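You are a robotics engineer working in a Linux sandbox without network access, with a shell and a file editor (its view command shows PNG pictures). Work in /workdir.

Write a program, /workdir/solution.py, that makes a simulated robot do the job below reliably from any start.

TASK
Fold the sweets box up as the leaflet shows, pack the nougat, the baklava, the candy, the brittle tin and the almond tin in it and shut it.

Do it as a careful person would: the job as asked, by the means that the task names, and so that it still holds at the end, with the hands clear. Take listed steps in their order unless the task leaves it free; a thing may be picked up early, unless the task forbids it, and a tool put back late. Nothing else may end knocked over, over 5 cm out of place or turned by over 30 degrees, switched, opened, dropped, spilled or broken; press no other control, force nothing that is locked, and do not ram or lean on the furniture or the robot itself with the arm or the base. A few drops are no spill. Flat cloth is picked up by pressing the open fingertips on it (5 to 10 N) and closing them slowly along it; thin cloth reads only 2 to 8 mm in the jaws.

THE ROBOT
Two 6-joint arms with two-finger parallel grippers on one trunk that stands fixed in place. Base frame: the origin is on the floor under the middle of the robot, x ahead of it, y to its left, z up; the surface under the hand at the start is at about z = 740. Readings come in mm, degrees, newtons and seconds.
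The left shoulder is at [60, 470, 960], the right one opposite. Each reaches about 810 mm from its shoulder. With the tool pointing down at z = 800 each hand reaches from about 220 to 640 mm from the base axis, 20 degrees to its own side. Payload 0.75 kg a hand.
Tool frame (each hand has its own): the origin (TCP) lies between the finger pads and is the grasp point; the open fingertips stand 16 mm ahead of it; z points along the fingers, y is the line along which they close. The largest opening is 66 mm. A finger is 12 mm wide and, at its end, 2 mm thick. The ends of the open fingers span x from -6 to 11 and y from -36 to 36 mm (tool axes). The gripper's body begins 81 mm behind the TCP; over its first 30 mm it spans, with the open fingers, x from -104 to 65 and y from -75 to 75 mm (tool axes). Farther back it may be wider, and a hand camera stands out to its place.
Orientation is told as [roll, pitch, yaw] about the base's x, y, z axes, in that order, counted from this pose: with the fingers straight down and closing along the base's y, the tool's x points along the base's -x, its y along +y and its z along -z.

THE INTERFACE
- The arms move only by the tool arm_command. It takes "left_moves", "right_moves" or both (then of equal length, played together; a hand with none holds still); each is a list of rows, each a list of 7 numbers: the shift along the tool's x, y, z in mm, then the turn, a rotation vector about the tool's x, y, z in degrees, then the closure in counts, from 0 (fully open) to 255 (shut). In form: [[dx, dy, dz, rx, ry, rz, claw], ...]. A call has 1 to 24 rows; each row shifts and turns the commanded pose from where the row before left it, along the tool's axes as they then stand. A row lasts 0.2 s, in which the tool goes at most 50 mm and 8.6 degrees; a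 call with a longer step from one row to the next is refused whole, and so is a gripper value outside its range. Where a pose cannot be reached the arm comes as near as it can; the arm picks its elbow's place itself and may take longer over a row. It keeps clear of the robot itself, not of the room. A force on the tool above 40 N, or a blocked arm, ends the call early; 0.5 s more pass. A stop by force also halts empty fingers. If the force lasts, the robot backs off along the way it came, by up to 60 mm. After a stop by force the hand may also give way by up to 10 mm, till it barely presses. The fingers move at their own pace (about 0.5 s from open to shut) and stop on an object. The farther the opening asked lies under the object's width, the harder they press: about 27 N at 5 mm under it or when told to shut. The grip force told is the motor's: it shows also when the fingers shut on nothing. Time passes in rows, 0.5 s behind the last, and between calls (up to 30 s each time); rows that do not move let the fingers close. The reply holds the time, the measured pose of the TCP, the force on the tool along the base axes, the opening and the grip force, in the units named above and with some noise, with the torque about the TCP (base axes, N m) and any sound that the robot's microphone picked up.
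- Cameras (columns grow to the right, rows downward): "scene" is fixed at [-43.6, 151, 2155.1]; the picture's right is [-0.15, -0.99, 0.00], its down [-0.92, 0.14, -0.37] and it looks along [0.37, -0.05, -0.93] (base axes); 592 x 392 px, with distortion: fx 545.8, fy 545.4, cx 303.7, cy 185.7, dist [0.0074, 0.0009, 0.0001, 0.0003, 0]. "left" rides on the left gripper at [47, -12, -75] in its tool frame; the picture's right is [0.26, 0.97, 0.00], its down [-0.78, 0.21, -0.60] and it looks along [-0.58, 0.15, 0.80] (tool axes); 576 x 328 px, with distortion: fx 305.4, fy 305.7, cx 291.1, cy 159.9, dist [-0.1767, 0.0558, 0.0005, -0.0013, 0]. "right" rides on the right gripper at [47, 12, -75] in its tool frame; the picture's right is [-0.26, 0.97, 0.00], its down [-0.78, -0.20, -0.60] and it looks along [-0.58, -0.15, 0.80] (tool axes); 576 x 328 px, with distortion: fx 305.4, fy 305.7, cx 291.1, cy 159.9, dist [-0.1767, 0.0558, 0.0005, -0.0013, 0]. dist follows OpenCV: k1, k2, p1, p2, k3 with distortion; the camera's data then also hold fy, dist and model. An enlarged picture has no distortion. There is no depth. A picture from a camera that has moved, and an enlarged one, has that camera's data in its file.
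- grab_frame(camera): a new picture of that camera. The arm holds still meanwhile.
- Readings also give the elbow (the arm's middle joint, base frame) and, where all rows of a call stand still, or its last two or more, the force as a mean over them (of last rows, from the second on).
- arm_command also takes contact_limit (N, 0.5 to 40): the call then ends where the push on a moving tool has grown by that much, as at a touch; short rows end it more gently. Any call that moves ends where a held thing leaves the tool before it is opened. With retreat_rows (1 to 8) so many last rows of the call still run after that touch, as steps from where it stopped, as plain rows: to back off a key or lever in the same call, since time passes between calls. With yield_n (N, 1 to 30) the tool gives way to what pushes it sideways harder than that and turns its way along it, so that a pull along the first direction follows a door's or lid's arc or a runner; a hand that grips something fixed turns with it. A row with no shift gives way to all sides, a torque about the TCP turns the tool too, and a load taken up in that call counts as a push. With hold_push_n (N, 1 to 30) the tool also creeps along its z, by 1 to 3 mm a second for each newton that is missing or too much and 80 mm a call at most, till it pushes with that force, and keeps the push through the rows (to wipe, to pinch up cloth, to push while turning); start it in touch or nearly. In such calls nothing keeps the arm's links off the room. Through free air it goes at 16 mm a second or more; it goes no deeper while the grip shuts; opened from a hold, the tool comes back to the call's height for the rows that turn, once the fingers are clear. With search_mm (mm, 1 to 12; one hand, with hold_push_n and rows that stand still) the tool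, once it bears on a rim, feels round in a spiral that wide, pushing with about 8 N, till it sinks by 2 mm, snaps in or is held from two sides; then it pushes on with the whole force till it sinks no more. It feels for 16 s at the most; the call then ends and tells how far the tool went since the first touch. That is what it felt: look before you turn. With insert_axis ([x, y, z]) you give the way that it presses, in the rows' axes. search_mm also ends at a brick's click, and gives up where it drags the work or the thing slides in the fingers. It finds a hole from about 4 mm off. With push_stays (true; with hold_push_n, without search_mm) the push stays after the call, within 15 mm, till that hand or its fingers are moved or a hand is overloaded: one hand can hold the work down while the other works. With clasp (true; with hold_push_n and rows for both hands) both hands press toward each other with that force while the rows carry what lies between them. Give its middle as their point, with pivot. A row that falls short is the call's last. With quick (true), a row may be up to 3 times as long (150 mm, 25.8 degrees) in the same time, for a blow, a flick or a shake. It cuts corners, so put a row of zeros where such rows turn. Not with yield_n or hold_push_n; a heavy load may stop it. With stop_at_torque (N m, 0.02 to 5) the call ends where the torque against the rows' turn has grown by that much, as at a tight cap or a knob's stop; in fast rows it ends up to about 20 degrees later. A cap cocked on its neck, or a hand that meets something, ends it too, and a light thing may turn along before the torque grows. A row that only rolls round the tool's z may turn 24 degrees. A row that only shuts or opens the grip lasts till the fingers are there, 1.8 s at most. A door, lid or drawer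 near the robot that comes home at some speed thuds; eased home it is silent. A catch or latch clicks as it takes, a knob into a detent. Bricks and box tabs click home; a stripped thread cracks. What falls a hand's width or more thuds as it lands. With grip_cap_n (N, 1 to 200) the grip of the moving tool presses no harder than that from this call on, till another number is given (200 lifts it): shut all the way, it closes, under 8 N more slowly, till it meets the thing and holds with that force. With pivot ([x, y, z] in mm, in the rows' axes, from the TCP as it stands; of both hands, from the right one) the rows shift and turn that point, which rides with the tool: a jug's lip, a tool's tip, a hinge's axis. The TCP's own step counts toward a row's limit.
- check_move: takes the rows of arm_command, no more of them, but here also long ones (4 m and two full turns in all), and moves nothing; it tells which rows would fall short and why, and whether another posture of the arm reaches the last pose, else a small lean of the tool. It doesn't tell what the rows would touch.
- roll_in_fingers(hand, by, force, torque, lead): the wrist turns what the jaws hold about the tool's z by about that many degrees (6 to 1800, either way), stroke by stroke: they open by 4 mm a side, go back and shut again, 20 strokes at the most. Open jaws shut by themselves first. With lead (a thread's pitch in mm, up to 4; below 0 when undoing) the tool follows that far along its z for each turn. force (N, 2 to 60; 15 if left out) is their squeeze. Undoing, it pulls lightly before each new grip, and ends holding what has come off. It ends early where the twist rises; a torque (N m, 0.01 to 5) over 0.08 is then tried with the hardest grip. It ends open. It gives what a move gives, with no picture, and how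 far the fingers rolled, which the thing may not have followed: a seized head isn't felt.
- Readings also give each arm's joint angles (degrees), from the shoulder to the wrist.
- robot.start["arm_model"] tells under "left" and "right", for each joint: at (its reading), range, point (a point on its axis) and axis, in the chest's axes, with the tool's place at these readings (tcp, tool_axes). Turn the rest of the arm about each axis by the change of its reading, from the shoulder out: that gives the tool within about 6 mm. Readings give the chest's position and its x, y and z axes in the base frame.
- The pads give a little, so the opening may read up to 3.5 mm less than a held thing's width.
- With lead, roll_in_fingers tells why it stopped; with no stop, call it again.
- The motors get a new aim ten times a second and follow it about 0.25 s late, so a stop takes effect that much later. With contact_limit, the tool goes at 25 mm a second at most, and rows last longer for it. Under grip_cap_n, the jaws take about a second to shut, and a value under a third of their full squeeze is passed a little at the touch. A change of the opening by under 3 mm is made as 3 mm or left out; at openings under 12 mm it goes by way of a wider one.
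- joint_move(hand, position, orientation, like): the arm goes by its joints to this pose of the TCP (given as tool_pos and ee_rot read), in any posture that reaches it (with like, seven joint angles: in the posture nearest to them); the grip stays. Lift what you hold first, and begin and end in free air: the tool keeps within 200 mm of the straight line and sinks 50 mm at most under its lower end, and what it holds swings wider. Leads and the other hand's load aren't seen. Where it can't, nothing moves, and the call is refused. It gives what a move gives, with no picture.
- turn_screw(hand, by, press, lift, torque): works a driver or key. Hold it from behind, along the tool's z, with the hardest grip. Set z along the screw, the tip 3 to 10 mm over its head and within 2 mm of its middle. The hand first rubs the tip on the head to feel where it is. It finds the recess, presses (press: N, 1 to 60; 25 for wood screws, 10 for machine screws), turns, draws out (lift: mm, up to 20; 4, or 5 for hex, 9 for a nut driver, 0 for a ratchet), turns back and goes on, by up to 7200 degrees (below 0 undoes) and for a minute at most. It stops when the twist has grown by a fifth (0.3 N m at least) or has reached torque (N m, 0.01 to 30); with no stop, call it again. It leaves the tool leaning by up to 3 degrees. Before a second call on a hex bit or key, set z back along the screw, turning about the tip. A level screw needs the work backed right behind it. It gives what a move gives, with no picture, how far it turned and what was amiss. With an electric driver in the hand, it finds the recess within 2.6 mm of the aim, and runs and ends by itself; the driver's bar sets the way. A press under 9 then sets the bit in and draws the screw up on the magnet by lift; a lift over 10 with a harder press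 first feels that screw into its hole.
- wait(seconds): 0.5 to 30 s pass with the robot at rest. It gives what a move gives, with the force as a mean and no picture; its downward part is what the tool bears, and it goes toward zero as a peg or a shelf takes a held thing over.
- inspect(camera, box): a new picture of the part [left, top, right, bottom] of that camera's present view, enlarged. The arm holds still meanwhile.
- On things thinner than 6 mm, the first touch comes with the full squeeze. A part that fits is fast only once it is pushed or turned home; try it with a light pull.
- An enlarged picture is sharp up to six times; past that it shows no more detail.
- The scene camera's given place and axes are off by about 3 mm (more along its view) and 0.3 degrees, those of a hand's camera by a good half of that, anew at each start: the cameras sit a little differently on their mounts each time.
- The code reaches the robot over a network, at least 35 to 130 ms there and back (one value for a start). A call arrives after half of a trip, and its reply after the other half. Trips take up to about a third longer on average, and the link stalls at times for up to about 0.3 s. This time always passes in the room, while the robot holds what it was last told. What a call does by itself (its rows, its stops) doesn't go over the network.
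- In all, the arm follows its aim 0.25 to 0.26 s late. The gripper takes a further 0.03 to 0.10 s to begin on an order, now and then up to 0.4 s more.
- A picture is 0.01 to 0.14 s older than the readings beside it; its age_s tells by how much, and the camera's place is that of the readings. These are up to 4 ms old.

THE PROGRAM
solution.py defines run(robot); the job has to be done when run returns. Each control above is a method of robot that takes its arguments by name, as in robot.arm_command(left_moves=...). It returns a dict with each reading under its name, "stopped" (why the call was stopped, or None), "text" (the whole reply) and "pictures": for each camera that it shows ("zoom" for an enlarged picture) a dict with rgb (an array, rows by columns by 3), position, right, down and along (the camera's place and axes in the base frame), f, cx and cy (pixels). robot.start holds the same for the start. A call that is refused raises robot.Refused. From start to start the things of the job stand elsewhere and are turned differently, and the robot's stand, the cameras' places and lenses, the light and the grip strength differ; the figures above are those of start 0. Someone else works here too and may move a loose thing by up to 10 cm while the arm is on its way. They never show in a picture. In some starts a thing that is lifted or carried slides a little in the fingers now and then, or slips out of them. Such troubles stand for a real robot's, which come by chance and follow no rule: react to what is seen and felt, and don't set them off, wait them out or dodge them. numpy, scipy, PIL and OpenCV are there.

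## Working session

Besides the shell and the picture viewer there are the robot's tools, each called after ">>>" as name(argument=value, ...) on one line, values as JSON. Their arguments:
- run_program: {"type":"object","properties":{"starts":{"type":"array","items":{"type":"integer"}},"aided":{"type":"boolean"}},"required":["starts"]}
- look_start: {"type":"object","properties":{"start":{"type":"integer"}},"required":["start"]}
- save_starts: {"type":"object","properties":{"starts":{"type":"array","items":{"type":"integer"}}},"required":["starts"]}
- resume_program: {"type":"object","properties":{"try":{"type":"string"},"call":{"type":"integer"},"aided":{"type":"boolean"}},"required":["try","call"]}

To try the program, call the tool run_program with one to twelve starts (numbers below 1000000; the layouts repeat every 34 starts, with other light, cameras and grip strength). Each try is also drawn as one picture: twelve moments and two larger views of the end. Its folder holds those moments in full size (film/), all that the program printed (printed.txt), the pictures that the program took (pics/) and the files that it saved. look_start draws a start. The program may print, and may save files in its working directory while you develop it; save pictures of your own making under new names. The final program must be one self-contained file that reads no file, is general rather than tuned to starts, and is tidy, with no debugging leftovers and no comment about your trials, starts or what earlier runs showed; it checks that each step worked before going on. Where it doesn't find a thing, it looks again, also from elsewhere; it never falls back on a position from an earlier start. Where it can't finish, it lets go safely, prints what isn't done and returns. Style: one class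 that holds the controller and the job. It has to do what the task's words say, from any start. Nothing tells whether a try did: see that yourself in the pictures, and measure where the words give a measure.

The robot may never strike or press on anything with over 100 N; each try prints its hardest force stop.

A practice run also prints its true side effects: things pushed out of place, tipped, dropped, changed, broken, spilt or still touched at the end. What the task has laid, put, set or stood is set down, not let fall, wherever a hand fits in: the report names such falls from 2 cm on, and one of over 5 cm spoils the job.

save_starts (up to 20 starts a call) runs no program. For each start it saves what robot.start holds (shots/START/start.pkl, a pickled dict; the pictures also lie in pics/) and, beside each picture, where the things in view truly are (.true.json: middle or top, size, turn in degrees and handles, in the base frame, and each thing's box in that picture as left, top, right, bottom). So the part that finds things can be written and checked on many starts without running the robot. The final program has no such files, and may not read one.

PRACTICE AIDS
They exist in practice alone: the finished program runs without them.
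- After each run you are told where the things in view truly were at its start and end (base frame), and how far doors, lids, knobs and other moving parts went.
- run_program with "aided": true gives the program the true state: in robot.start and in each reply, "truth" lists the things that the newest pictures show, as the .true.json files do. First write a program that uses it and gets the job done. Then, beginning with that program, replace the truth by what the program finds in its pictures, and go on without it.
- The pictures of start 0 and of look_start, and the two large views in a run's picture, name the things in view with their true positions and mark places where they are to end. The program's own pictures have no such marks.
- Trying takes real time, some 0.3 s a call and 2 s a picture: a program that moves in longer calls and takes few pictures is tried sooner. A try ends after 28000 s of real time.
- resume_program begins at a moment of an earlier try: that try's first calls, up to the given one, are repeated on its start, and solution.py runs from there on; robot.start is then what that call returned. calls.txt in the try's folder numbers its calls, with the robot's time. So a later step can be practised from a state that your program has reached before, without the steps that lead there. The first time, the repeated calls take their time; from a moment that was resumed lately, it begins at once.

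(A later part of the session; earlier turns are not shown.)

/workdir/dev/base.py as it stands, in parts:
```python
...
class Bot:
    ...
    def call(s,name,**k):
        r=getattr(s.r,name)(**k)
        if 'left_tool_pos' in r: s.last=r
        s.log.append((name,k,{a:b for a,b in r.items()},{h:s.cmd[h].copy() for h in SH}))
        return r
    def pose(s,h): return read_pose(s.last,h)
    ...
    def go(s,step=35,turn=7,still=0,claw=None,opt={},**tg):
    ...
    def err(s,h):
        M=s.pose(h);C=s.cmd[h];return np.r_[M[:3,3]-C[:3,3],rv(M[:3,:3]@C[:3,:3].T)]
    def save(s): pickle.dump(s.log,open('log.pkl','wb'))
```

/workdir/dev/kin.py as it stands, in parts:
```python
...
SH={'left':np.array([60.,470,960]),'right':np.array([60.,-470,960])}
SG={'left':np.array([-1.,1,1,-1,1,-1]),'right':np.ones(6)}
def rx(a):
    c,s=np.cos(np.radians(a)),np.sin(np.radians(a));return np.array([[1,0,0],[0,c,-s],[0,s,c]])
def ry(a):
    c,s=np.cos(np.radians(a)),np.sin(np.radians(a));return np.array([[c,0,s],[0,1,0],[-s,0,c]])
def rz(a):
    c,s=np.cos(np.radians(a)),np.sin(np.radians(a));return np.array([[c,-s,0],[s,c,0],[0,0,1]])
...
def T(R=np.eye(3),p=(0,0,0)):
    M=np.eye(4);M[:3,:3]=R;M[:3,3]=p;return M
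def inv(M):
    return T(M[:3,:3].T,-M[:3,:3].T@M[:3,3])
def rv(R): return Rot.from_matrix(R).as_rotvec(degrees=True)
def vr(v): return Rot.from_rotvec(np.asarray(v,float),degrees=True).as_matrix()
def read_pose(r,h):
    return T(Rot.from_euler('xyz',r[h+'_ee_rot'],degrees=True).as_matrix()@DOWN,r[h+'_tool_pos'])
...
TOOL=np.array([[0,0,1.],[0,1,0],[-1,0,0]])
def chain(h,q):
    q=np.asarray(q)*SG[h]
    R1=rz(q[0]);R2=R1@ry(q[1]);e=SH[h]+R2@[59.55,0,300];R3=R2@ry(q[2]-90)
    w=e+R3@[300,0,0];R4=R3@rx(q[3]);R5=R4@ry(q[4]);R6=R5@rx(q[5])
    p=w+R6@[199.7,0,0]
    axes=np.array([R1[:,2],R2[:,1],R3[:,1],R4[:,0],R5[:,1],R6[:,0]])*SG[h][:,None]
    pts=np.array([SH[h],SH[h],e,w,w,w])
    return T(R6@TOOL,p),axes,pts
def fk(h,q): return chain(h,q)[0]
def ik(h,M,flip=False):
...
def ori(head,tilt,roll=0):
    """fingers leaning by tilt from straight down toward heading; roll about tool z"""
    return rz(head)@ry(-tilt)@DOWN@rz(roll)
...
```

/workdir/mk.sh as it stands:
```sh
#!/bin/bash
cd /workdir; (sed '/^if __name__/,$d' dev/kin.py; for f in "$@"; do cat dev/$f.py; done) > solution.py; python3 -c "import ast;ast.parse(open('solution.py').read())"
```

View /workdir/pics/m.png

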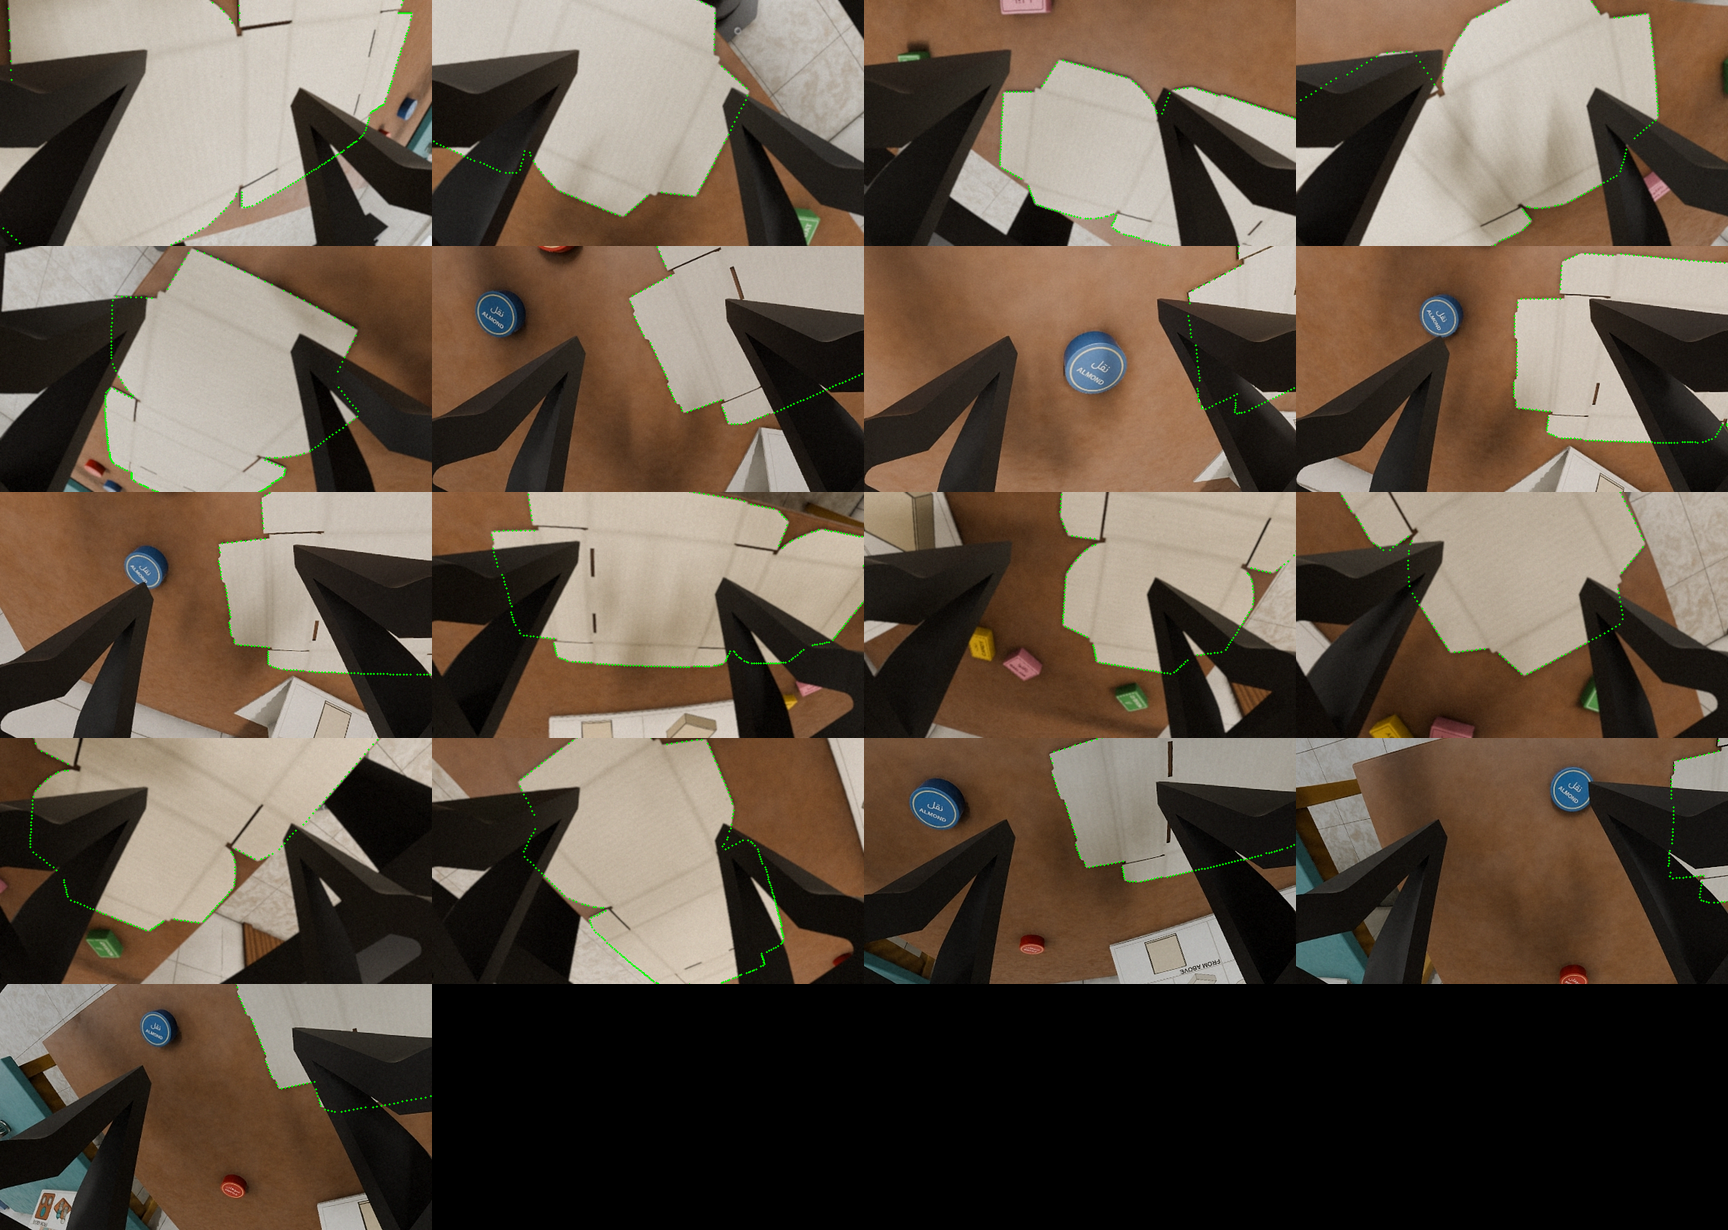

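```bash
cd /workdir; cat > dev/fit2.py <<'E'
import sys;sys.path.insert(0,'/workdir/dev')
from kin import *
import pickle
from scipy.optimize import least_squares
res=pickle.load(open('dev/cal.pkl','rb'))
def grav(h,q):
    M,ax,pt=chain(h,q);g=np.array([0,0,-9.81e-3]);e,w=pt[2],pt[3]
    ms=[(0.8,.6*e+.4*pt[1],1),(0.32,e+(w-e)*.35,2),(0.41,e+(w-e)*.85,3),(.12,w+M[:3,2]*45,4),(.45,M[:3,3]+M[:3,:3]@[-8,0,-95],5)]
    return np.array([sum(m*np.cross(p-pt[j],g)@ax[j] for m,p,k in ms if k>=j) for j in range(6)])
for run in ('008_start0','008_start11'):
  for h in ('left','right'):
    D=[d for d in res if d['run']==run and d['h']==h and d['n']>45 and d['rms']<.4]
    for d in D:
        d['q']=ik(h,d['M']);d['g']=grav(h,d['q']);d['mount']=inv(d['M'])@d['C0'];d['W']=np.linalg.cholesky(np.linalg.inv(d['cov']+np.diag([.3**2]*3+[.06**2]*3))).T
    for name,sig in dict(off=[3]*6+[1e-4]*12+[1.5]*3+[.2]*3+[1e-4]*6,flex=[3]*6+[1]*6+[1e-4]*6+[1.5]*3+[.2]*3+[1e-4]*6,play=[3]*6+[1]*6+[.5]*6+[1.5]*3+[.2]*3+[1e-4]*6,base=[3]*6+[1]*6+[1e-4]*6+[1.5]*3+[.2]*3+[10]*3+[2]*3,tool=[3]*6+[1]*6+[1e-4]*6+[10]*3+[2]*3+[1e-4]*6,all=[3]*6+[1]*6+[.5]*6+[10]*3+[2]*3+[10]*3+[2]*3).items():
        sig=np.array(sig)
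        def E(x):
            o=[]
            for d in D:
                C=T(p=SH[h])@T(vr(x[27:30]),x[24:27])@T(p=-SH[h])@fk(h,d['q']+x[:6]+x[6:12]*d['g']+x[12:18]*np.tanh(d['g']/.03))@d['mount']@T(vr(x[21:24]),x[18:21]);e=inv(d['C'])@C;o.append(np.r_[e[:3,3],rv(e[:3,:3])])
            return np.array(o)
        r=least_squares(lambda y:np.r_[np.concatenate([d['W']@e for d,e in zip(D,E(y*sig))]),y],np.zeros(30),loss='soft_l1',f_scale=2);x=r.x*sig
        print(run,h,len(D),name,round(r.cost),np.sqrt((E(x)**2).mean(0)));print('     ',[x[i:i+6] for i in range(0,30,6) if sig[i]>.01])
E
time python3 dev/fit2.py
```

```text
008_start0 left 19 off 155 [1.42 1.3  0.81 0.19 0.22 0.1 ]
      [array([ 0.84,  0.57, -0.72, -2.85,  0.94, -0.13]), array([-1.79, -0.26,  5.26,  0.08,  0.12,  0.12])]
008_start0 left 19 flex 145 [1.43 1.25 0.62 0.19 0.22 0.11]
      [array([ 0.82,  0.95, -0.6 , -2.83,  0.96, -0.17]), array([ 0.  , -0.05, -0.06, -0.18, -0.09,  1.12]), array([-1.73, -0.09,  5.04,  0.08,  0.13,  0.12])]
008_start0 left 19 play 139 [1.44 1.24 0.61 0.2  0.2  0.1 ]
      [array([ 0.81,  0.9 , -0.49, -2.84,  0.98, -0.17]), array([-0.  , -0.05, -0.1 , -1.06, -0.19,  0.02]), array([ 0.  ,  0.02, -0.01,  0.11,  0.02,  0.16]), array([-1.74, -0.09,  5.15,  0.08,  0.14,  0.13])]
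008_start0 left 19 base 64 [0.82 0.81 0.38 0.13 0.13 0.06]
      [array([ 0.47, -2.  ,  0.45, -2.82,  1.1 , -0.3 ]), array([ 0.  ,  0.04, -0.03, -0.39, -0.2 ,  0.21]), array([-1.57, -0.19,  4.39, -0.02,  0.14,  0.14]), array([ 2.34, -4.31, -5.39,  0.81,  0.78, -0.21])]
008_start0 left 19 tool 140 [1.42 1.25 0.62 0.19 0.22 0.11]
      [array([ 0.82,  0.92, -0.58, -2.83,  0.97, -0.32]), array([-0.  , -0.05, -0.06, -0.15, -0.07,  1.16]), array([-1.87, -0.14,  5.15,  0.08,  0.22,  0.01])]
008_start0 left 19 all 60 [0.82 0.81 0.38 0.13 0.13 0.06]
      [array([ 0.47, -1.88,  0.45, -2.82,  1.08,  0.06]), array([ 0.  ,  0.04, -0.04, -0.53, -0.18,  0.01]), array([-0.  , -0.05,  0.01,  0.03,  0.  ,  0.03]), array([-1.31, -0.31,  4.61, -0.02, -0.06,  0.42]), array([ 2.32, -4.22, -5.01,  0.79,  0.75, -0.21])]
008_start0 right 10 off 72 [1.85 1.88 1.72 0.35 0.33 0.12]
      [array([-0.95,  0.22, -0.52,  3.18, -0.22, -2.06]), array([-4.72, -0.95,  0.55,  0.24,  0.39,  0.3 ])]
008_start0 right 10 flex 62 [1.62 1.87 1.74 0.38 0.27 0.12]
      [array([-0.99, -0.15, -1.06,  3.27, -0.35, -2.12]), array([ 0.  ,  0.05,  0.25, -0.4 ,  0.23,  0.08]), array([-4.46, -0.84,  0.42,  0.25,  0.3 ,  0.25])]
008_start0 right 10 play 61 [1.66 1.85 1.7  0.37 0.28 0.12]
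      [array([-0.98, -0.09, -0.8 ,  3.28, -0.37, -2.1 ]), array([-0.  ,  0.05,  0.15,  0.06,  1.13,  0.01]), array([-0.  , -0.  , -0.02, -0.04, -0.12,  0.08]), array([-4.57, -0.68,  0.22,  0.25,  0.29,  0.24])]
008_start0 right 10 base 29 [1.03 2.1  1.04 0.43 0.18 0.06]
      [array([-0.65,  0.3 , -0.35,  2.93, -0.37, -1.93]), array([ 0.  , -0.  , -0.14, -0.33, -0.45,  0.02]), array([-2.07, -0.23, -0.14,  0.09,  0.14,  0.12]), array([-1.66, -3.16, -0.69,  0.39,  0.42, -0.29])]
008_start0 right 10 tool 56 [1.72 1.83 1.78 0.37 0.29 0.13]
      [array([-0.96, -0.12, -1.07,  3.22, -0.29, -1.27]), array([-0.  ,  0.05,  0.23, -0.36,  0.29,  0.14]), array([-5.38, -0.8 ,  0.52,  0.27,  0.84, -0.37])]
008_start0 right 10 all 26 [1.09 1.94 1.04 0.4  0.19 0.07]
      [array([-0.64,  0.23, -0.21,  2.96, -0.34, -1.37]), array([-0.  , -0.  , -0.2 ,  0.05,  0.24,  0.  ]), array([ 0.  ,  0.01, -0.01, -0.05, -0.1 ,  0.04]), array([-2.95, -0.07, -0.55,  0.09,  0.52, -0.28]), array([-1.37, -2.9 , -0.78,  0.28,  0.48, -0.28])]
008_start11 left 18 off 115 [1.6  1.29 0.64 0.22 0.29 0.12]
      [array([ 1.13,  0.31,  0.09, -2.97, -0.59,  2.95]), array([-0.06,  1.43, -1.34, -0.06,  0.03,  0.  ])]
008_start11 left 18 flex 112 [1.58 1.27 0.58 0.22 0.29 0.11]
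      [array([ 1.14,  0.2 , -0.07, -2.99, -0.63,  2.96]), array([ 0.  ,  0.01,  0.07, -0.29, -0.29,  0.1 ]), array([-0.08,  1.46, -1.33, -0.07,  0.04,  0.01])]
008_start11 left 18 play 110 [1.58 1.26 0.57 0.23 0.29 0.11]
      [array([ 1.14,  0.19, -0.06, -2.99, -0.64,  2.95]), array([ 0.  ,  0.01,  0.07, -0.72, -0.08,  0.01]), array([-0.  ,  0.01, -0.  ,  0.07, -0.03,  0.06]), array([-0.12,  1.5 , -1.32, -0.07,  0.03,  0.  ])]
008_start11 left 18 base 94 [1.3  1.09 0.56 0.19 0.25 0.1 ]
      [array([ 0.63, -0.18,  0.02, -2.91, -0.59,  2.69]), array([-0.  ,  0.02,  0.07, -0.25, -0.35,  0.07]), array([ 0.11,  1.55, -1.35, -0.05,  0.06,  0.03]), array([-1.34, -1.7 , -1.14,  0.22,  0.01, -0.28])]
008_start11 left 18 tool 111 [1.58 1.27 0.58 0.22 0.29 0.11]
      [array([ 1.14,  0.22, -0.08, -2.99, -0.65,  1.7 ]), array([-0.  ,  0.01,  0.08, -0.32, -0.31,  0.11]), array([-1.15,  1.53, -1.41, -0.06,  0.79, -1.  ])]
008_start11 left 18 all 93 [1.29 1.08 0.56 0.19 0.25 0.1 ]
      [array([ 0.62, -0.27,  0.05, -2.9 , -0.57,  1.98]), array([ 0.  ,  0.02,  0.07, -0.3 , -0.08,  0.  ]), array([ 0.  , -0.01,  0.  , -0.01, -0.03,  0.03]), array([-0.49,  1.78, -1.76, -0.06,  0.48, -0.53]), array([-1.29, -1.8 , -1.85,  0.24,  0.03, -0.28])]
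008_start11 right 5 off 23 [0.75 4.12 1.79 0.63 0.17 0.14]
      [array([ 0.7 ,  0.33, -0.03, -2.86,  0.45, -1.09]), array([ 2.1 ,  4.4 ,  3.45, -0.05, -0.28, -0.24])]
008_start11 right 5 flex 19 [0.72 4.17 1.57 0.65 0.15 0.17]
      [array([ 0.8 ,  0.84,  0.05, -3.1 ,  0.52, -0.93]), array([-0.  , -0.07, -0.05,  0.52, -0.11,  0.23]), array([ 1.76,  4.34,  3.26, -0.09, -0.1 , -0.11])]
008_start11 right 5 play 16 [0.68 4.08 1.42 0.66 0.12 0.18]
      [array([ 0.87,  0.93, -0.06, -3.25,  0.68, -0.84]), array([ 0.  , -0.08, -0.06,  0.22, -0.1 ,  0.07]), array([-0.  ,  0.03, -0.  ,  0.07,  0.04,  0.7 ]), array([ 1.44,  4.32,  3.58, -0.03,  0.  , -0.03])]
008_start11 right 5 base 13 [0.83 3.36 1.1  0.65 0.15 0.17]
      [array([ 0.69, -0.7 ,  1.76, -2.86,  0.35, -0.76]), array([-0.  ,  0.05, -0.29, -0.06, -0.1 ,  0.11]), array([ 1.85,  0.35,  1.29, -0.05,  0.15,  0.07]), array([ 8.61,  1.98,  2.14, -0.52, -0.07,  0.31])]
008_start11 right 5 tool 13 [0.68 4.34 1.63 0.66 0.14 0.14]
      [array([ 0.71,  0.46,  0.58, -3.03,  0.37, -0.69]), array([-0.  , -0.04, -0.15,  0.58,  0.07,  0.18]), array([ 2.49,  4.11,  3.69, -0.06, -0.  , -0.46])]
008_start11 right 5 all 9 [0.63 3.7  1.17 0.65 0.11 0.18]
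      [array([ 0.58, -0.2 ,  1.1 , -3.04,  0.4 , -0.61]), array([ 0.  , -0.03, -0.23,  0.12, -0.07,  0.04]), array([-0.  , -0.01,  0.03,  0.03,  0.04,  0.36]), array([ 1.18,  1.33,  4.81, -0.07,  0.43, -0.06]), array([ 3.3 ,  1.79,  4.82, -0.73,  0.18,  0.26])]
real	0m12.655s
user	0m12.810s
sys	0m0.044s
```

```bash
cd /workdir; cat > dev/fit2.py <<'E'
import sys;sys.path.insert(0,'/workdir/dev')
from kin import *
import pickle
from scipy.optimize import least_squares
res=pickle.load(open('dev/cal.pkl','rb'))
def grav(h,q):
    M,ax,pt=chain(h,q);g=np.array([0,0,-9.81e-3]);e,w=pt[2],pt[3]
    ms=[(0.8,.6*e+.4*pt[1],1),(0.32,e+(w-e)*.35,2),(0.41,e+(w-e)*.85,3),(.12,w+M[:3,2]*45,4),(.45,M[:3,3]+M[:3,:3]@[-8,0,-95],5)]
    return np.array([sum(m*np.cross(p-pt[j],g)@ax[j] for m,p,k in ms if k>=j) for j in range(6)])
def fk2(h,q,l):
    q=np.asarray(q)*SG[h]
    R1=rz(q[0]);R2=R1@ry(q[1]);e=SH[h]+R2@[59.55,l[3],300+l[0]];R3=R2@ry(q[2]-90)
    w=e+R3@[300+l[1],0,0];R4=R3@rx(q[3]);R5=R4@ry(q[4]);R6=R5@rx(q[5])
    return T(R6@TOOL,w+R6@[199.7+l[2],0,0])
S=dict(off=[3]*6,flex=[.3]*6,dirn=[.5]*6,mount=[1.5]*3+[.2]*3,base=[5]*3+[1]*3,link=[5]*4+[1e-4]*2,gain=[.02]*6,sin=[.5]*6,cos=[.5]*6)
for run in ('008_start0','008_start11'):
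  for h in ('left',):
    D=[d for d in res if d['run']==run and d['h']==h and d['n']>45 and d['rms']<.4]
    for d in D:
        d['q']=ik(h,d['M']);d['g']=grav(h,d['q']);d['mount']=inv(d['M'])@d['C0'];d['W']=np.linalg.cholesky(np.linalg.inv(d['cov']+np.diag([.3**2]*3+[.06**2]*3))).T;d['dq']=ik(h,d['cmd'])-d['q']
    qm=np.mean([d['q'] for d in D],0)
    for names in (['link'],['dirn'],['gain'],['base','dirn'],['base','link'],['base','dirn','link','gain','flex']):
        names=['off','mount']+names;sig=np.concatenate([S[n] for n in names])
        def E(x):
            X={n:np.zeros(6) for n in S};X.update(zip(names,x.reshape(-1,6)));o=[]
            for d in D:
                q=d['q']+X['off']+X['flex']*d['g']+X['dirn']*np.tanh(d['dq']/.15)+X['gain']*(d['q']-qm)
                C=T(p=SH[h])@T(vr(X['base'][3:]),X['base'][:3])@T(p=-SH[h])@fk2(h,q,X['link'])@d['mount']@T(vr(X['mount'][3:]),X['mount'][:3]);e=inv(d['C'])@C;o.append(np.r_[e[:3,3],rv(e[:3,:3])])
                d['e']=(C@inv(d['mount']))[:3,3]-(d['C']@inv(d['mount']))[:3,3]
            return np.array(o)
        r=least_squares(lambda y:np.r_[np.concatenate([d['W']@e for d,e in zip(D,E(y*sig))]),y],np.zeros(len(sig)),loss='soft_l1',f_scale=2);x=r.x*sig
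        print(run,h,len(D),round(r.cost),np.sqrt((E(x)**2).mean(0)),np.std([d['e'] for d in D],0));print('     ',' '.join(n+str(v) for n,v in zip(names,x.reshape(-1,6))))
print(np.array([np.r_[d['dq'],d['g']] for d in D]))
E
time python3 dev/fit2.py
```

```text
008_start0 left 19 116 [1.26 1.12 0.54 0.17 0.21 0.1 ] [1.03 0.59 0.66]
      off[ 0.66  0.15 -0.15 -2.84  0.84 -0.32] mount[-1.59  2.18  2.31  0.08  0.14  0.13] link[ 1.    1.6   4.89 -1.51  0.    0.  ]
008_start0 left 19 143 [1.38 1.15 0.77 0.18 0.21 0.09] [1.14 0.62 0.8 ]
      off[ 0.81  0.63 -0.76 -2.8   0.93 -0.15] mount[-1.77 -0.11  4.8   0.07  0.13  0.13] dirn[-0.05 -0.04  0.01  0.02  0.01 -0.05]
008_start0 left 19 120 [1.11 1.01 0.61 0.19 0.23 0.1 ] [0.82 0.52 0.69]
      off[ 0.84  0.75 -0.79 -2.81  0.87 -0.17] mount[-1.75  0.09  4.07  0.05  0.11  0.11] gain[-0.01 -0.    0.    0.    0.   -0.  ]
008_start0 left 19 63 [0.84 0.75 0.31 0.14 0.13 0.06] [0.61 0.47 0.45]
      off[ 0.53 -1.23  0.13 -2.79  1.   -0.37] mount[-1.52 -0.39  4.55 -0.    0.16  0.15] base[ 1.15 -3.97 -3.5   0.7   0.67 -0.06] dirn[-0.05 -0.02 -0.01 -0.01 -0.01 -0.02]
008_start0 left 19 57 [0.69 0.8  0.39 0.15 0.13 0.07] [0.53 0.47 0.47]
      off[ 0.64 -1.62  0.3  -2.78  1.08 -0.27] mount[-1.59  1.56  1.53 -0.03  0.14  0.14] base[ 2.91 -6.42 -5.27  0.83  0.73 -0.07] link[-0.93 -1.79  3.08  1.43  0.    0.  ]
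008_start0 left 19 52 [0.68 0.74 0.37 0.14 0.13 0.06] [0.52 0.45 0.43]
      off[ 0.63 -1.26  0.45 -2.78  1.02 -0.28] mount[-1.58  1.55  1.49 -0.04  0.15  0.14] base[ 2.08 -5.56 -5.11  0.87  0.79 -0.07] dirn[-0.02 -0.02 -0.02  0.01 -0.01 -0.  ] link[-0.38 -1.01  2.86  1.33 -0.   -0.  ] gain[-0.  0. -0.  0. -0. -0.] flex[ 0.   -0.05 -0.06 -0.14 -0.11  0.03]
008_start11 left 18 109 [1.59 1.24 0.56 0.21 0.29 0.11] [1.25 0.61 0.56]
      off[ 1.03  0.31  0.13 -2.99 -0.65  2.85] mount[-0.06  0.42  0.14 -0.05  0.04  0.01] link[ 0.68 -0.4  -1.41 -1.02  0.    0.  ]
008_start11 left 18 113 [1.58 1.25 0.61 0.22 0.29 0.11] [1.24 0.62 0.55]
      off[ 1.14  0.32  0.12 -2.98 -0.64  2.95] mount[-0.07  1.47 -1.52 -0.07  0.03  0.  ] dirn[-0.02  0.02 -0.01 -0.01 -0.02 -0.01]
008_start11 left 18 110 [1.59 1.24 0.58 0.22 0.3  0.1 ] [1.24 0.59 0.57]
      off[ 1.14  0.31  0.17 -2.98 -0.69  2.96] mount[-0.11  1.67 -1.74 -0.07  0.04  0.01] gain[-0.  0. -0.  0. -0.  0.]
008_start11 left 18 93 [1.3  1.12 0.53 0.19 0.25 0.1 ] [1.07 0.63 0.49]
      off[ 0.8   0.24  0.19 -2.88 -0.67  2.67] mount[ 0.14  1.38 -0.98 -0.04  0.06  0.03] base[-1.63 -1.65  0.06  0.11 -0.13 -0.09] dirn[ 0.    0.02 -0.02  0.03 -0.03  0.03]
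008_start11 left 18 91 [1.2  1.07 0.62 0.19 0.25 0.1 ] [0.98 0.61 0.56]
      off[ 0.92  0.09  0.14 -2.83 -0.58  2.79] mount[ 0.16  0.42  0.08 -0.05  0.04  0.01] base[-1.56 -2.76 -0.5   0.22 -0.08 -0.1 ] link[-0.68 -0.58 -1.94  2.05  0.    0.  ]
008_start11 left 18 83 [1.18 0.99 0.58 0.18 0.24 0.1 ] [0.98 0.6  0.42]
      off[ 0.91 -1.62  0.73 -2.87 -0.58  2.79] mount[ 0.1   0.39 -0.03 -0.06  0.04  0.02] base[-1.05 -3.28 -1.84  0.19 -0.04 -0.1 ] dirn[0.01 0.03 0.01 0.03 0.   0.02] link[-0.92 -0.37 -2.74  1.85 -0.    0.  ] gain[ 0.   -0.02 -0.    0.   -0.    0.  ] flex[-0.    0.24 -0.14  0.04 -0.14 -0.01]
[[-0.17 -0.62  1.3  -0.45 -0.88 -0.26  0.    7.74  2.93  0.04 -0.1   0.01]
 [ 0.31 -1.69  0.77  0.23 -0.37  0.05  0.    7.47  3.02  0.03 -0.   -0.  ]
 [ 0.3  -0.83  0.5  -0.22 -0.39 -0.23  0.    5.79  2.73 -0.01  0.   -0.  ]
 [-0.12 -0.81 -0.2  -0.49 -0.36  0.6   0.    5.84  2.78 -0.08 -0.11  0.01]
 [ 0.2   0.14 -0.03 -0.31 -0.59  0.11  0.    7.21  3.04  0.05  0.03  0.  ]
 [ 0.38  0.12 -0.34  0.07 -0.08 -0.36  0.    7.27  3.04 -0.14  0.01  0.  ]
 [-0.44 -0.87  0.38 -0.2   0.1  -0.6   0.    4.98  2.52 -0.17 -0.06  0.01]
 [ 0.18  0.5  -0.53 -0.4   0.2   0.22  0.    5.5   2.77  0.03 -0.05 -0.  ]
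 [-0.04 -0.57  0.27  0.01 -0.36 -0.24  0.    5.39  2.63 -0.18 -0.05  0.01]
 [ 0.12 -0.12  0.37 -0.04 -0.83  0.15  0.    7.57  2.93  0.2  -0.01  0.01]
 [-0.25 -0.38  0.18 -0.34 -0.23 -0.35  0.    4.21  2.91  0.01  0.11 -0.  ]
 [ 0.06 -0.14  0.17  0.53 -0.41  0.14  0.    7.49  2.98 -0.03 -0.04  0.  ]
 [-0.44 -1.02  0.53  0.15 -0.33 -0.06  0.    6.67  2.82 -0.   -0.03 -0.  ]
 [ 0.22 -0.65  0.24  0.26 -0.14 -0.89  0.    5.19  2.76  0.04  0.03  0.  ]
 [ 0.21  0.37 -0.42  0.08 -0.24 -0.01  0.    7.9   3.03 -0.04  0.04 -0.  ]
 [-0.26 -0.55  0.06 -0.6  -0.3  -0.27  0.    5.14  2.75 -0.01  0.03 -0.  ]
 [ 0.15  0.51  0.11  0.13 -0.23 -0.01  0.    5.75  2.46  0.02 -0.1  -0.01]
 [ 0.14 -1.33  2.62  0.39 -1.97  0.28  0.    7.9   3.07  0.01  0.08  0.01]]
real	0m7.210s
user	0m9.329s
sys	0m0.048s
```

```bash
cd /workdir; cat > dev/e1.py <<'E'
def run(robot):
    b=Bot(robot);out=open('o.txt','w')
    def rep(tag):
        for h in ('right',):
            print(tag,round(b.last['clock'],1),'dq',ik(h,b.cmd[h])-ik(h,b.pose(h)),'e',b.err(h)[:3],'F',b.last[h+'_contact_force'],b.last['stopped'] or '',file=out)
    R=ori(60,20,0);R=T(R)
    P=lambda x,y,z:T(R[:3,:3],[x,y,z])
    b.go(right=P(430,-200,850),left=T(ori(0,0),[350,480,1000]));rep('arr')
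    for i in range(2): b.call('wait',seconds=1);rep('wait')
    for st in (4,12,30):
        for p in ((430,-200,790),(430,-200,850),(480,-250,850),(430,-200,850),(470,-160,850),(430,-200,850)):
            b.go(right=P(*p),step=st);rep(f'{st} {p}')
    for z in (846,842,838,842,846,850): b.go(right=P(430,-200,z));rep(f'z{z}')
    b.go(right=P(480,-260,790));rep('o')
    for z in range(770,728,-4):
        b.go(right=P(480,-260,z),step=5,claw=255,still=1);rep(f'z{z}')
    for d in range(1,6):
        b.go(right=P(480-3*d,-260+6*d,730),step=5,still=1);rep(f'lat{d}')
    b.go(right=P(480,-260,800),step=10);rep('up')
    b.go(right=P(480,-260,730),step=10,opt=dict(contact_limit=5));rep('contact');print(b.last['text'],file=out)
    b.cmd['right']=b.pose('right')
    b.go(right=T(p=[0,0,50])@b.cmd['right'],step=10);rep('up')
    b.go(right=T(p=[0,0,-20])@b.cmd['right'],step=10);rep('down')
    b.go(right=T(ori(60,20,0),[400,-70,820]),left=T(ori(-60,20,0),[400,200,820]),claw=255);rep('x')
    for y in (120,80,40,10,-20,-50):
        r=robot.check_move(left_moves=[[*map(float,(inv(b.cmd['left'])@T(ori(-60,20,0),[400,y,820]))[:3,3]),0,0,0,255]])
        print(y,r['text'],file=out)
    b.save()
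E
./mk.sh base e1
```

```text
(no output)
```

>>> run_program(starts=[11])

```text
start 11: the program ran to its end; ended at 81 s after 55 calls; force stops 1, the hardest at 44 N; side effects: none; picture: runs/009_start11/film.png
truly, at the start (base frame, mm): sweets box middle [406.0, 5.0, 741.0], turned 2.0 degrees; nougat middle [379.0, 410.0, 750.0], turned -50.0 degrees; sweets box inside top [406.0, 7.0, 743.0], turned 2.0 degrees; baklava middle [578.0, 377.0, 750.0], turned 137.0 degrees; candy middle [650.0, 348.0, 750.0], turned -89.0 degrees; brittle tin middle [679.0, -324.0, 750.0], turned 46.0 degrees; almond tin middle [353.0, -310.0, 750.0], turned 44.0 degrees; sweets box left front ear middle [301.0, -109.0, 741.0], turned to -0.0 degrees (shut 90.0, open 0.0); sweets box front wall middle [410.0, -104.0, 741.0], turned to -0.0 degrees (shut 90.0, open 0.0); sweets box left side middle [297.0, 1.0, 741.0], turned to 0.0 degrees (shut 90.0, open 0.0); sweets box wall top middle [411.0, -132.0, 741.0], turned to -0.0 degrees (shut 90.0, open 0.0); sweets box inner wall middle [412.0, -160.0, 741.0], turned to -0.0 degrees (shut 90.0, open 0.0); sweets box right front ear middle [519.0, -101.0, 741.0], turned to -0.0 degrees (shut 90.0, open 0.0); sweets box left back ear middle [293.0, 110.0, 741.0], turned to 0.0 degrees (shut 90.0, open 0.0); sweets box right side middle [515.0, 9.0, 741.0], turned to 0.0 degrees (shut 90.0, open 0.0); sweets box back wall middle [402.0, 114.0, 741.0], turned to -0.0 degrees (shut 90.0, open 0.0)
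truly, at the end (base frame, mm): sweets box middle [406.0, 5.0, 741.0], turned 2.0 degrees; nougat middle [379.0, 410.0, 750.0], turned -50.0 degrees; sweets box inside top [406.0, 7.0, 743.0], turned 2.0 degrees; baklava middle [578.0, 377.0, 750.0], turned 137.0 degrees; candy middle [650.0, 348.0, 750.0], turned -89.0 degrees; brittle tin middle [679.0, -324.0, 750.0], turned 46.0 degrees; almond tin middle [353.0, -310.0, 750.0], turned 44.0 degrees; sweets box front wall middle [410.0, -104.0, 741.0], turned to -0.0 degrees (shut 90.0, open 0.0); sweets box lid middle [398.0, 218.0, 741.0], turned to 0.0 degrees (shut 90.0, open 0.0); sweets box wall top middle [411.0, -132.0, 741.0], turned to -0.0 degrees (shut 90.0, open 0.0); sweets box inner wall middle [412.0, -160.0, 741.0], turned to -0.0 degrees (shut 90.0, open 0.0); sweets box back wall middle [402.0, 114.0, 741.0], turned to -0.0 degrees (shut 90.0, open 0.0); sweets box left front ear middle [301.0, -109.0, 741.0], turned to -0.0 degrees (shut 90.0, open 0.0); sweets box left lid wing middle [299.0, 218.0, 741.0], turned to 0.0 degrees (shut 90.0, open 0.0); sweets box right lid wing middle [496.0, 225.0, 741.0], turned to 0.0 degrees (shut 90.0, open 0.0); sweets box right front ear middle [519.0, -101.0, 741.0], turned to -0.0 degrees (shut 90.0, open 0.0)
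truly, parts that move: sweets box left front ear turns from 90 (shut) to 0 (open) degrees: -0 at the start, -0 to -0 on the way, -0 at the end; sweets box front wall turns from 90 (shut) to 0 (open) degrees: -0 at the start, -0 to -0 on the way, -0 at the end; sweets box left side turns from 90 (shut) to 0 (open) degrees: 0 at the start, 0 to 0 on the way, 0 at the end; sweets box wall top turns from 90 (shut) to 0 (open) degrees: -0 at the start, -0 to -0 on the way, -0 at the end; sweets box inner wall turns from 90 (shut) to 0 (open) degrees: -0 at the start, -0 to -0 on the way, -0 at the end; sweets box right front ear turns from 90 (shut) to 0 (open) degrees: -0 at the start, -0 to -0 on the way, -0 at the end; sweets box left back ear turns from 90 (shut) to 0 (open) degrees: 0 at the start, 0 to 0 on the way, 0 at the end; sweets box right side turns from 90 (shut) to 0 (open) degrees: 0 at the start, 0 to 0 on the way, 0 at the end
STOP stopped in row 2 (right hand): the force on the tool passed its limit at 44 N (the readings are from after the stop); the commanded pose is now the measured one
STOP stopped in row 7 (right hand): the force on the tool changed by as much as was asked; the commanded pose now lies on the row's line, as far along as the tool got
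```

```bash
cd /workdir; cat $(ls -d runs/* | tail -1)/o.txt
```

```text
arr 2.4 dq [-0.26  0.5   0.59 -0.43 -0.29 -0.36] e [1.5 4.7 7. ] F [0.2, 0.6, 1.6] 
wait 4.0 dq [-0.28  0.35  0.39 -0.46 -0.03 -0.01] e [0.9 4.3 5. ] F [-1.6, -0.3, 0.9] 
wait 5.6 dq [-0.28  0.35  0.34 -0.48  0.02  0.02] e [0.8 4.2 4.8] F [-0.8, -0.5, 0.4] 
4 (430, -200, 790) 9.3 dq [-0.26  0.57  0.52 -1.02 -0.56  0.58] e [1.  5.6 6.9] F [0.9, 0.8, 1.4] 
4 (430, -200, 850) 13.1 dq [-0.19 -0.69 -0.7  -1.06 -0.08  0.9 ] e [-7.  -0.1 -8.7] F [-0.2, -0.1, -3.0] 
4 (480, -250, 850) 17.3 dq [-0.3   0.35 -0.76 -1.06 -0.    0.53] e [-5.4  2.8 -0.4] F [-3.1, -1.6, 0.7] 
4 (430, -200, 850) 21.5 dq [ 0.34 -1.05  0.66 -1.09 -0.34  0.9 ] e [ 1.6  0.6 -4.8] F [3.7, 1.8, -1.1] 
4 (470, -160, 850) 25.1 dq [ 0.51  0.62 -0.74 -0.95 -0.19  0.94] e [-1.5 -3.8  1.7] F [-3.3, -2.8, -0.7] 
4 (430, -200, 850) 28.7 dq [-0.36 -0.78  0.44 -0.79 -0.38  0.25] e [-2.4  4.1 -3.9] F [3.4, 2.1, -1.3] 
12 (430, -200, 790) 30.5 dq [-0.41  0.59  0.48 -0.95 -0.5   0.38] e [0.3 6.4 6.9] F [0.3, 0.5, 1.6] 
12 (430, -200, 850) 32.3 dq [-0.2  -0.71 -0.65 -1.19 -0.05  1.09] e [-6.8  0.4 -8.5] F [-0.1, -0.1, -1.4] 
12 (480, -250, 850) 34.1 dq [-0.04  0.5  -0.71 -1.03 -0.23  0.61] e [-4.6  1.   0.9] F [-3.1, -0.9, 0.9] 
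12 (430, -200, 850) 35.9 dq [ 0.51 -0.81  0.54 -1.15 -0.52  1.18] e [ 1.5 -0.7 -3.6] F [3.4, 2.1, -1.0] 
12 (470, -160, 850) 37.5 dq [ 0.29  0.73 -0.87 -0.86 -0.13  0.66] e [-2.9 -2.6  2. ] F [-2.8, -3.1, 0.6] 
12 (430, -200, 850) 39.1 dq [-0.35 -1.01  0.55 -0.84 -0.26  0.33] e [-1.8  4.4 -5.1] F [3.2, 2.2, -2.2] 
30 (430, -200, 790) 40.2 dq [-0.42  0.45  0.58 -0.97 -0.46  0.4 ] e [0.6 6.7 6.3] F [0.4, 0.9, 1.2] 
30 (430, -200, 850) 41.4 dq [-0.32 -0.76 -0.65 -1.16  0.02  0.97] e [-7.2  1.1 -8.8] F [-0.9, 0.0, -2.3] 
30 (480, -250, 850) 42.6 dq [-0.08  0.48 -0.82 -1.04 -0.07  0.51] e [-4.9  1.1  0.3] F [-3.7, -0.8, 0.7] 
30 (430, -200, 850) 43.8 dq [ 0.24 -0.72  0.31 -1.14 -0.35  1.03] e [-0.3  0.5 -3.9] F [3.6, 2.2, -1.1] 
30 (470, -160, 850) 44.8 dq [ 0.4   0.54 -0.87 -0.96  0.03  0.87] e [-2.2 -3.2  0.5] F [-3.4, -1.6, 0.5] 
30 (430, -200, 850) 45.8 dq [-0.48 -0.93  0.68 -0.57 -0.37 -0.04] e [-1.7  5.1 -4. ] F [2.8, 2.8, -1.0] 
z846 46.6 dq [-0.39 -0.38  0.37 -0.87 -0.27  0.35] e [-2.   4.7 -1. ] F [3.3, 1.4, -0.3] 
z842 47.4 dq [-0.36  0.11  0.47 -0.99 -0.36  0.48] e [-0.8  5.5  3.4] F [1.6, 1.4, -0.2] 
z838 48.2 dq [-0.32  0.6   0.31 -0.79 -0.39  0.22] e [-0.5  4.8  6.4] F [1.2, 1.5, 1.0] 
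z842 49.0 dq [-0.26  0.06  0.15 -1.18 -0.15  0.7 ] e [-1.6  4.2  1.6] F [0.0, 0.3, 0.5] 
z846 49.8 dq [-0.22 -0.36 -0.08 -1.24 -0.09  1.07] e [-3.3  2.9 -2.8] F [0.1, 0.2, -1.0] 
z850 50.6 dq [-0.24 -0.8  -0.29 -1.25  0.13  1.07] e [-4.6  2.1 -7.2] F [1.3, 0.4, -3.1] 
o 51.8 dq [-0.07  0.85 -0.84 -1.09 -0.56  0.58] e [-5.4  1.2  3.3] F [-2.3, -1.4, 1.3] 
z770 53.6 dq [-0.08  0.31 -0.26 -1.46 -0.51  0.91] e [-2.9  2.7  1.8] F [-3.7, -0.8, 2.1] 
z766 54.6 dq [-0.06  0.35 -0.23 -1.42 -0.59  0.88] e [-2.7  2.6  2.2] F [-2.9, -1.3, 1.9] 
z762 55.5 dq [-0.1   0.37 -0.23 -1.29 -0.52  0.74] e [-2.5  2.7  2.4] F [-2.4, -0.5, 2.1] 
z758 56.5 dq [-0.05  0.44 -0.24 -1.48 -0.58  1.04] e [-2.3  2.7  3. ] F [-5.6, -3.2, 5.5] 
z754 57.5 dq [ 0.03  0.96 -0.24 -1.32 -1.11  0.85] e [-2.1  2.7  6.9] F [-11.0, -6.4, 15.1] 
z750 58.5 dq [ 0.12  1.49 -0.26 -1.15 -1.63  0.67] e [-1.9  2.6 10.8] F [-14.1, -9.1, 23.1] 
z746 59.5 dq [ 0.19  2.03 -0.35 -1.21 -2.04  0.7 ] e [-1.8  2.8 14.6] F [-18.4, -12.6, 30.4] 
z742 60.5 dq [ 0.51  2.64 -0.4  -1.66 -2.13  1.09] e [ 0.9  1.9 19.6] F [1.0, 1.1, -0.3] stopped in row 2 (right hand): the force on the tool passed its limit at 44 N (the readings are from after the stop); the commanded pose is now the measured one
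z738 61.5 dq [ 0.45  3.16 -0.49 -1.26 -2.32  0.49] e [ 1.3  2.3 23.2] F [-1.6, -0.2, 6.0] 
z734 62.5 dq [ 0.45  3.72 -0.55 -0.71 -2.76 -0.13] e [ 1.4  2.4 27.1] F [-7.0, -5.5, 13.4] 
z730 63.5 dq [ 0.56  4.28 -0.7  -0.76 -3.15 -0.07] e [ 1.5  2.3 30.9] F [-11.6, -7.8, 21.0] 
lat1 64.7 dq [ 1.47  4.25 -0.59 -0.96 -3.45  0.58] e [ 4.5 -3.7 31. ] F [-8.8, -8.9, 21.9] 
lat2 65.9 dq [ 2.26  4.22 -0.45 -0.58 -3.7   0.5 ] e [ 7.5 -9.6 31. ] F [-9.1, -10.2, 22.8] 
lat3 67.1 dq [ 3.01  4.3  -0.61 -0.56 -3.48  0.67] e [ 10.4 -15.5  31. ] F [-7.5, -13.5, 21.3] 
lat4 68.3 dq [ 3.78  4.34 -0.65 -0.37 -3.46  0.67] e [ 13.4 -21.4  31. ] F [-9.2, -15.1, 23.2] 
lat5 69.5 dq [ 4.49  4.43 -0.76 -0.07 -3.33  0.53] e [ 16.4 -27.2  31.1] F [-7.9, -17.5, 21.6] 
up 71.7 dq [ 0.09  1.61 -0.69 -1.43 -2.38  0.97] e [-8.4  1.7  9.2] F [-0.2, -0.5, -2.2] 
contact 75.2 dq [ 0.11  4.52 -0.93  0.21 -3.37 -1.17] e [-1.8  3.9 31.2] F [-0.6, 1.2, 2.6] stopped in row 7 (right hand): the force on the tool changed by as much as was asked; the commanded pose now lies on the row's line, as far along as the tool got
clock: 75.2
left_tool_pos: [351.1, 478.1, 999.3]
left_ee_rot: [-1.0, 0.2, 0.1]
left_contact_force: [-1.3, 0.1, 0.0]
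left_torque: [-0.03, -0.01, 0.01]
left_gripper_width: 65.9
left_finger_force: 0.0
left_joint angles: [-2.2, -11.3, 0.0, 114.2, 1.0, 77.4, -2.4]
left_elbow: [58.9, 470.0, 1265.9]
right_tool_pos: [478.2, -256.1, 761.2]
right_ee_rot: [1.0, -21.3, 59.7]
right_contact_force: [-0.6, 1.2, 2.6]
right_torque: [0.03, -0.02, -0.03]
right_gripper_width: 0.0
right_finger_force: 0.5
right_joint angles: [21.2, 34.1, 0.0, 105.2, 30.8, 27.8, -64.5]
right_elbow: [262.8, -391.2, 1174.9]
right joints allow a turn about the tool's z of: [240.0, -110.0]
chest position: [0.0, 0.0, 960.0]
chest axes: [[1.0, 0.0, 0.0], [0.0, 1.0, -0.0001], [0.0, 0.0001, 1.0]]
stops so far: 1, the hardest at 44 N
stopped in row 7 (right hand): the force on the tool changed by as much as was asked; the commanded pose now lies on the row's line, as far along as the tool got
up 76.8 dq [ 0.08 -0.77 -0.31  0.07 -0.06  0.35] e [-3.8 -2.2 -7.8] F [1.7, -0.3, -2.1] 
down 77.8 dq [ 0.07  0.68 -0.01  0.5  -0.4  -0.53] e [ 0.7 -0.6  5. ] F [-1.1, -0.2, 0.9] 
x 80.4 dq [ 0.27  0.51 -1.02  0.78  0.03  0.13] e [-0.4 -6.5 -1. ] F [-2.6, -3.0, 0.5] 
120 every row is in reach
80 every row is in reach
40 every row is in reach
10 every row is in reach
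-20 every row is in reach
-50 left hand would fall short: row 1 (row 1: the arm would meet the other arm; short by 27.0 mm and 0.0 degrees; no clear posture reaches the last pose from here; it does with the tool turned by [-14.0, 3.0, -4.0] degrees about the base axes)
```

```bash
cd /workdir; cat > dev/fit3.py <<'E'
import sys;sys.path.insert(0,'/workdir/dev')
from kin import *
import pickle
from scipy.optimize import least_squares
def grav(h,q):
    M,ax,pt=chain(h,q);g=np.array([0,0,-9.81e-3]);e,w=pt[2],pt[3]
    ms=[(0.8,.6*e+.4*pt[1],1),(0.32,e+(w-e)*.35,2),(0.41,e+(w-e)*.85,3),(.12,w+M[:3,2]*45,4),(.45,M[:3,3]+M[:3,:3]@[-8,0,-95],5)]
    return np.array([sum(m*np.cross(p-pt[j],g)@ax[j] for m,p,k in ms if k>=j) for j in range(6)])
for run,st in (('008_start0',0),('008_start11',11),('009_start11',11)):
    L=pickle.load(open(f'runs/{run}/log.pkl','rb'));S=pickle.load(open(f'shots/{st}/start.pkl','rb'))
    if run[2]=='9': L=L[:29]
    for h in SH:
        C=read_pose(S,h);C0=C.copy();path=[ik(h,C)];obs=[]
        for l in L:
            if l[0]=='arm_command' and h+'_moves' in l[1]:
                for r in l[1][h+'_moves']:
                    C=C@T(vr(r[3:6]),r[:3]);path.append(ik(h,C))
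                if len(l[1][h+'_moves'])<24: obs.append((len(path)-1,ik(h,read_pose(l[2],h)),C,np.r_[l[2][h+'_contact_force'],l[2][h+'_torque']]))
        if len(obs)<10: continue
        G=np.array([grav(h,o[1]) for o in obs]);Q=np.array([o[1] for o in obs]);path=np.array(path);idx=[o[0] for o in obs]
        def sim(x):
            q=path[0].copy();o=[]
            for u in path: q=np.clip(q,u-abs(x[:6]),u+abs(x[:6]));o.append(q)
            off=np.array([ik(h,C0@T(vr(x[15:18]),x[12:15])@inv(C0)@ob[2]) for ob in obs])-path[idx]
            return np.array(o)[idx]+x[6:12]*G+off-Q
        for pr in (1e3,.05):
            r=least_squares(lambda x:np.r_[sim(x).ravel(),x[12:15]*pr/3,x[15:]*pr,x[6:12]*.02],np.r_[[.5]*6,[0]*12],loss='soft_l1',f_scale=.2)
            print(run,h,'d',r.x[:6],'g',r.x[6:12],'init',r.x[12:],'\n   res',np.median(abs(sim(r.x)),0)*1.48)
        # torque reading vs dq
        tau=[]
        for o in obs:
            M,ax,pt=chain(h,o[1]);F=o[3];tau.append([ax[j]@(np.cross(M[:3,3]-pt[j],F[:3])/1000+F[3:]) for j in range(6)])
        tau=np.array(tau);dq=path[idx]-Q
        print('   tau/dq',[np.polyfit(dq[:,j],tau[:,j],1).round(2) for j in range(6)])
E
time python3 dev/fit3.py
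```

```text
008_start0 left d [ 0.2   0.71  0.36 -0.    0.05  0.22] g [-0.    0.05  0.01 -0.56 -0.15  0.75] init [ 0. -0.  0.  0.  0. -0.] 
   res [0.23 0.2  0.21 0.36 0.21 0.25]
008_start0 left d [0.26 0.84 0.45 0.   0.06 0.31] g [-0.    0.24  0.07  2.82 -0.03 10.98] init [  0.8   -0.5  -10.51   1.25  -0.88  -0.06] 
   res [0.19 0.07 0.21 0.1  0.2  0.29]
   tau/dq [array([ 0.07, -0.11]), array([-0.08,  0.16]), array([-1.69,  0.09]), array([0.  , 0.03]), array([0.76, 0.15]), array([-0.05,  0.  ])]
008_start0 right d [ 0.17  0.59  0.54  0.18  0.08 -0.15] g [-0.    0.05  0.03  2.59  2.59 -3.55] init [ 0.  0.  0. -0.  0.  0.] 
   res [0.28 0.25 0.25 0.56 0.23 0.31]
008_start0 right d [ 0.22  0.68  0.54  0.09  0.16 -0.28] g [ 0.    0.23  0.04  1.21  2.22 -0.85] init [ 1.69 -0.07 -8.78 -1.01 -0.8  -0.  ] 
   res [0.19 0.17 0.2  0.1  0.21 0.16]
   tau/dq [array([-0.71, -0.09]), array([0.04, 0.23]), array([-1.41,  0.11]), array([-0.07, -0.04]), array([0.16, 0.1 ]), array([-0.02,  0.  ])]
008_start11 left d [-0.19  0.51  0.2   0.15 -0.12  0.25] g [-0.    0.07 -0.04 -0.8  -1.86  0.61] init [-0. -0. -0. -0.  0. -0.] 
   res [0.11 0.46 0.37 0.4  0.36 0.16]
008_start11 left d [ 0.24  0.65  0.32  0.04 -0.09  0.33] g [-0.    0.18  0.13  1.48 -0.83  1.56] init [ 0.82  0.2  -7.03  0.75 -0.75 -0.1 ] 
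   res [0.18 0.26 0.24 0.17 0.21 0.21]
   tau/dq [array([ 0.1 , -0.09]), array([0.24, 0.27]), array([-1.01,  0.14]), array([-0.09, -0.02]), array([-0.44, -0.18]), array([-0.1 , -0.02])]
008_start11 right d [0.25 0.63 0.45 0.17 0.2  0.18] g [-0.    0.04  0.02  1.2   1.31  5.84] init [-0. -0.  0. -0.  0. -0.] 
   res [0.17 0.22 0.36 0.95 0.36 0.4 ]
008_start11 right d [ 0.33  0.66  0.59 -0.09  0.17  0.39] g [-0.    0.17  0.11  1.01  2.31  6.27] init [ -0.19   1.02 -10.41  -1.14  -0.76  -0.04] 
   res [0.21 0.12 0.27 0.16 0.31 0.21]
   tau/dq [array([-0.08,  0.01]), array([0.12, 0.29]), array([-1.73, -0.01]), array([-0.06, -0.02]), array([0.08, 0.14]), array([-0.05,  0.03])]
009_start11 right d [ 0.3   0.68  0.6  -0.12  0.17 -0.1 ] g [ -0.     0.02   0.06 -12.     1.54  -6.22] init [-0. -0.  0. -0.  0. -0.] 
   res [0.11 0.09 0.14 0.2  0.1  1.01]
009_start11 right d [ 0.33  0.75  0.59  0.19 -0.16  0.37] g [-0.    0.23  0.03 -1.34  2.81 -0.18] init [  0.59  -0.49 -10.48  -1.08  -0.94   0.01] 
   res [0.13 0.1  0.15 0.07 0.09 0.16]
   tau/dq [array([-0.15,  0.03]), array([-0.49,  0.05]), array([-1.5 , -0.11]), array([0.17, 0.17]), array([0.93, 0.22]), array([-0.05,  0.03])]
real	0m7.305s
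user	0m7.287s
sys	0m0.136s
```

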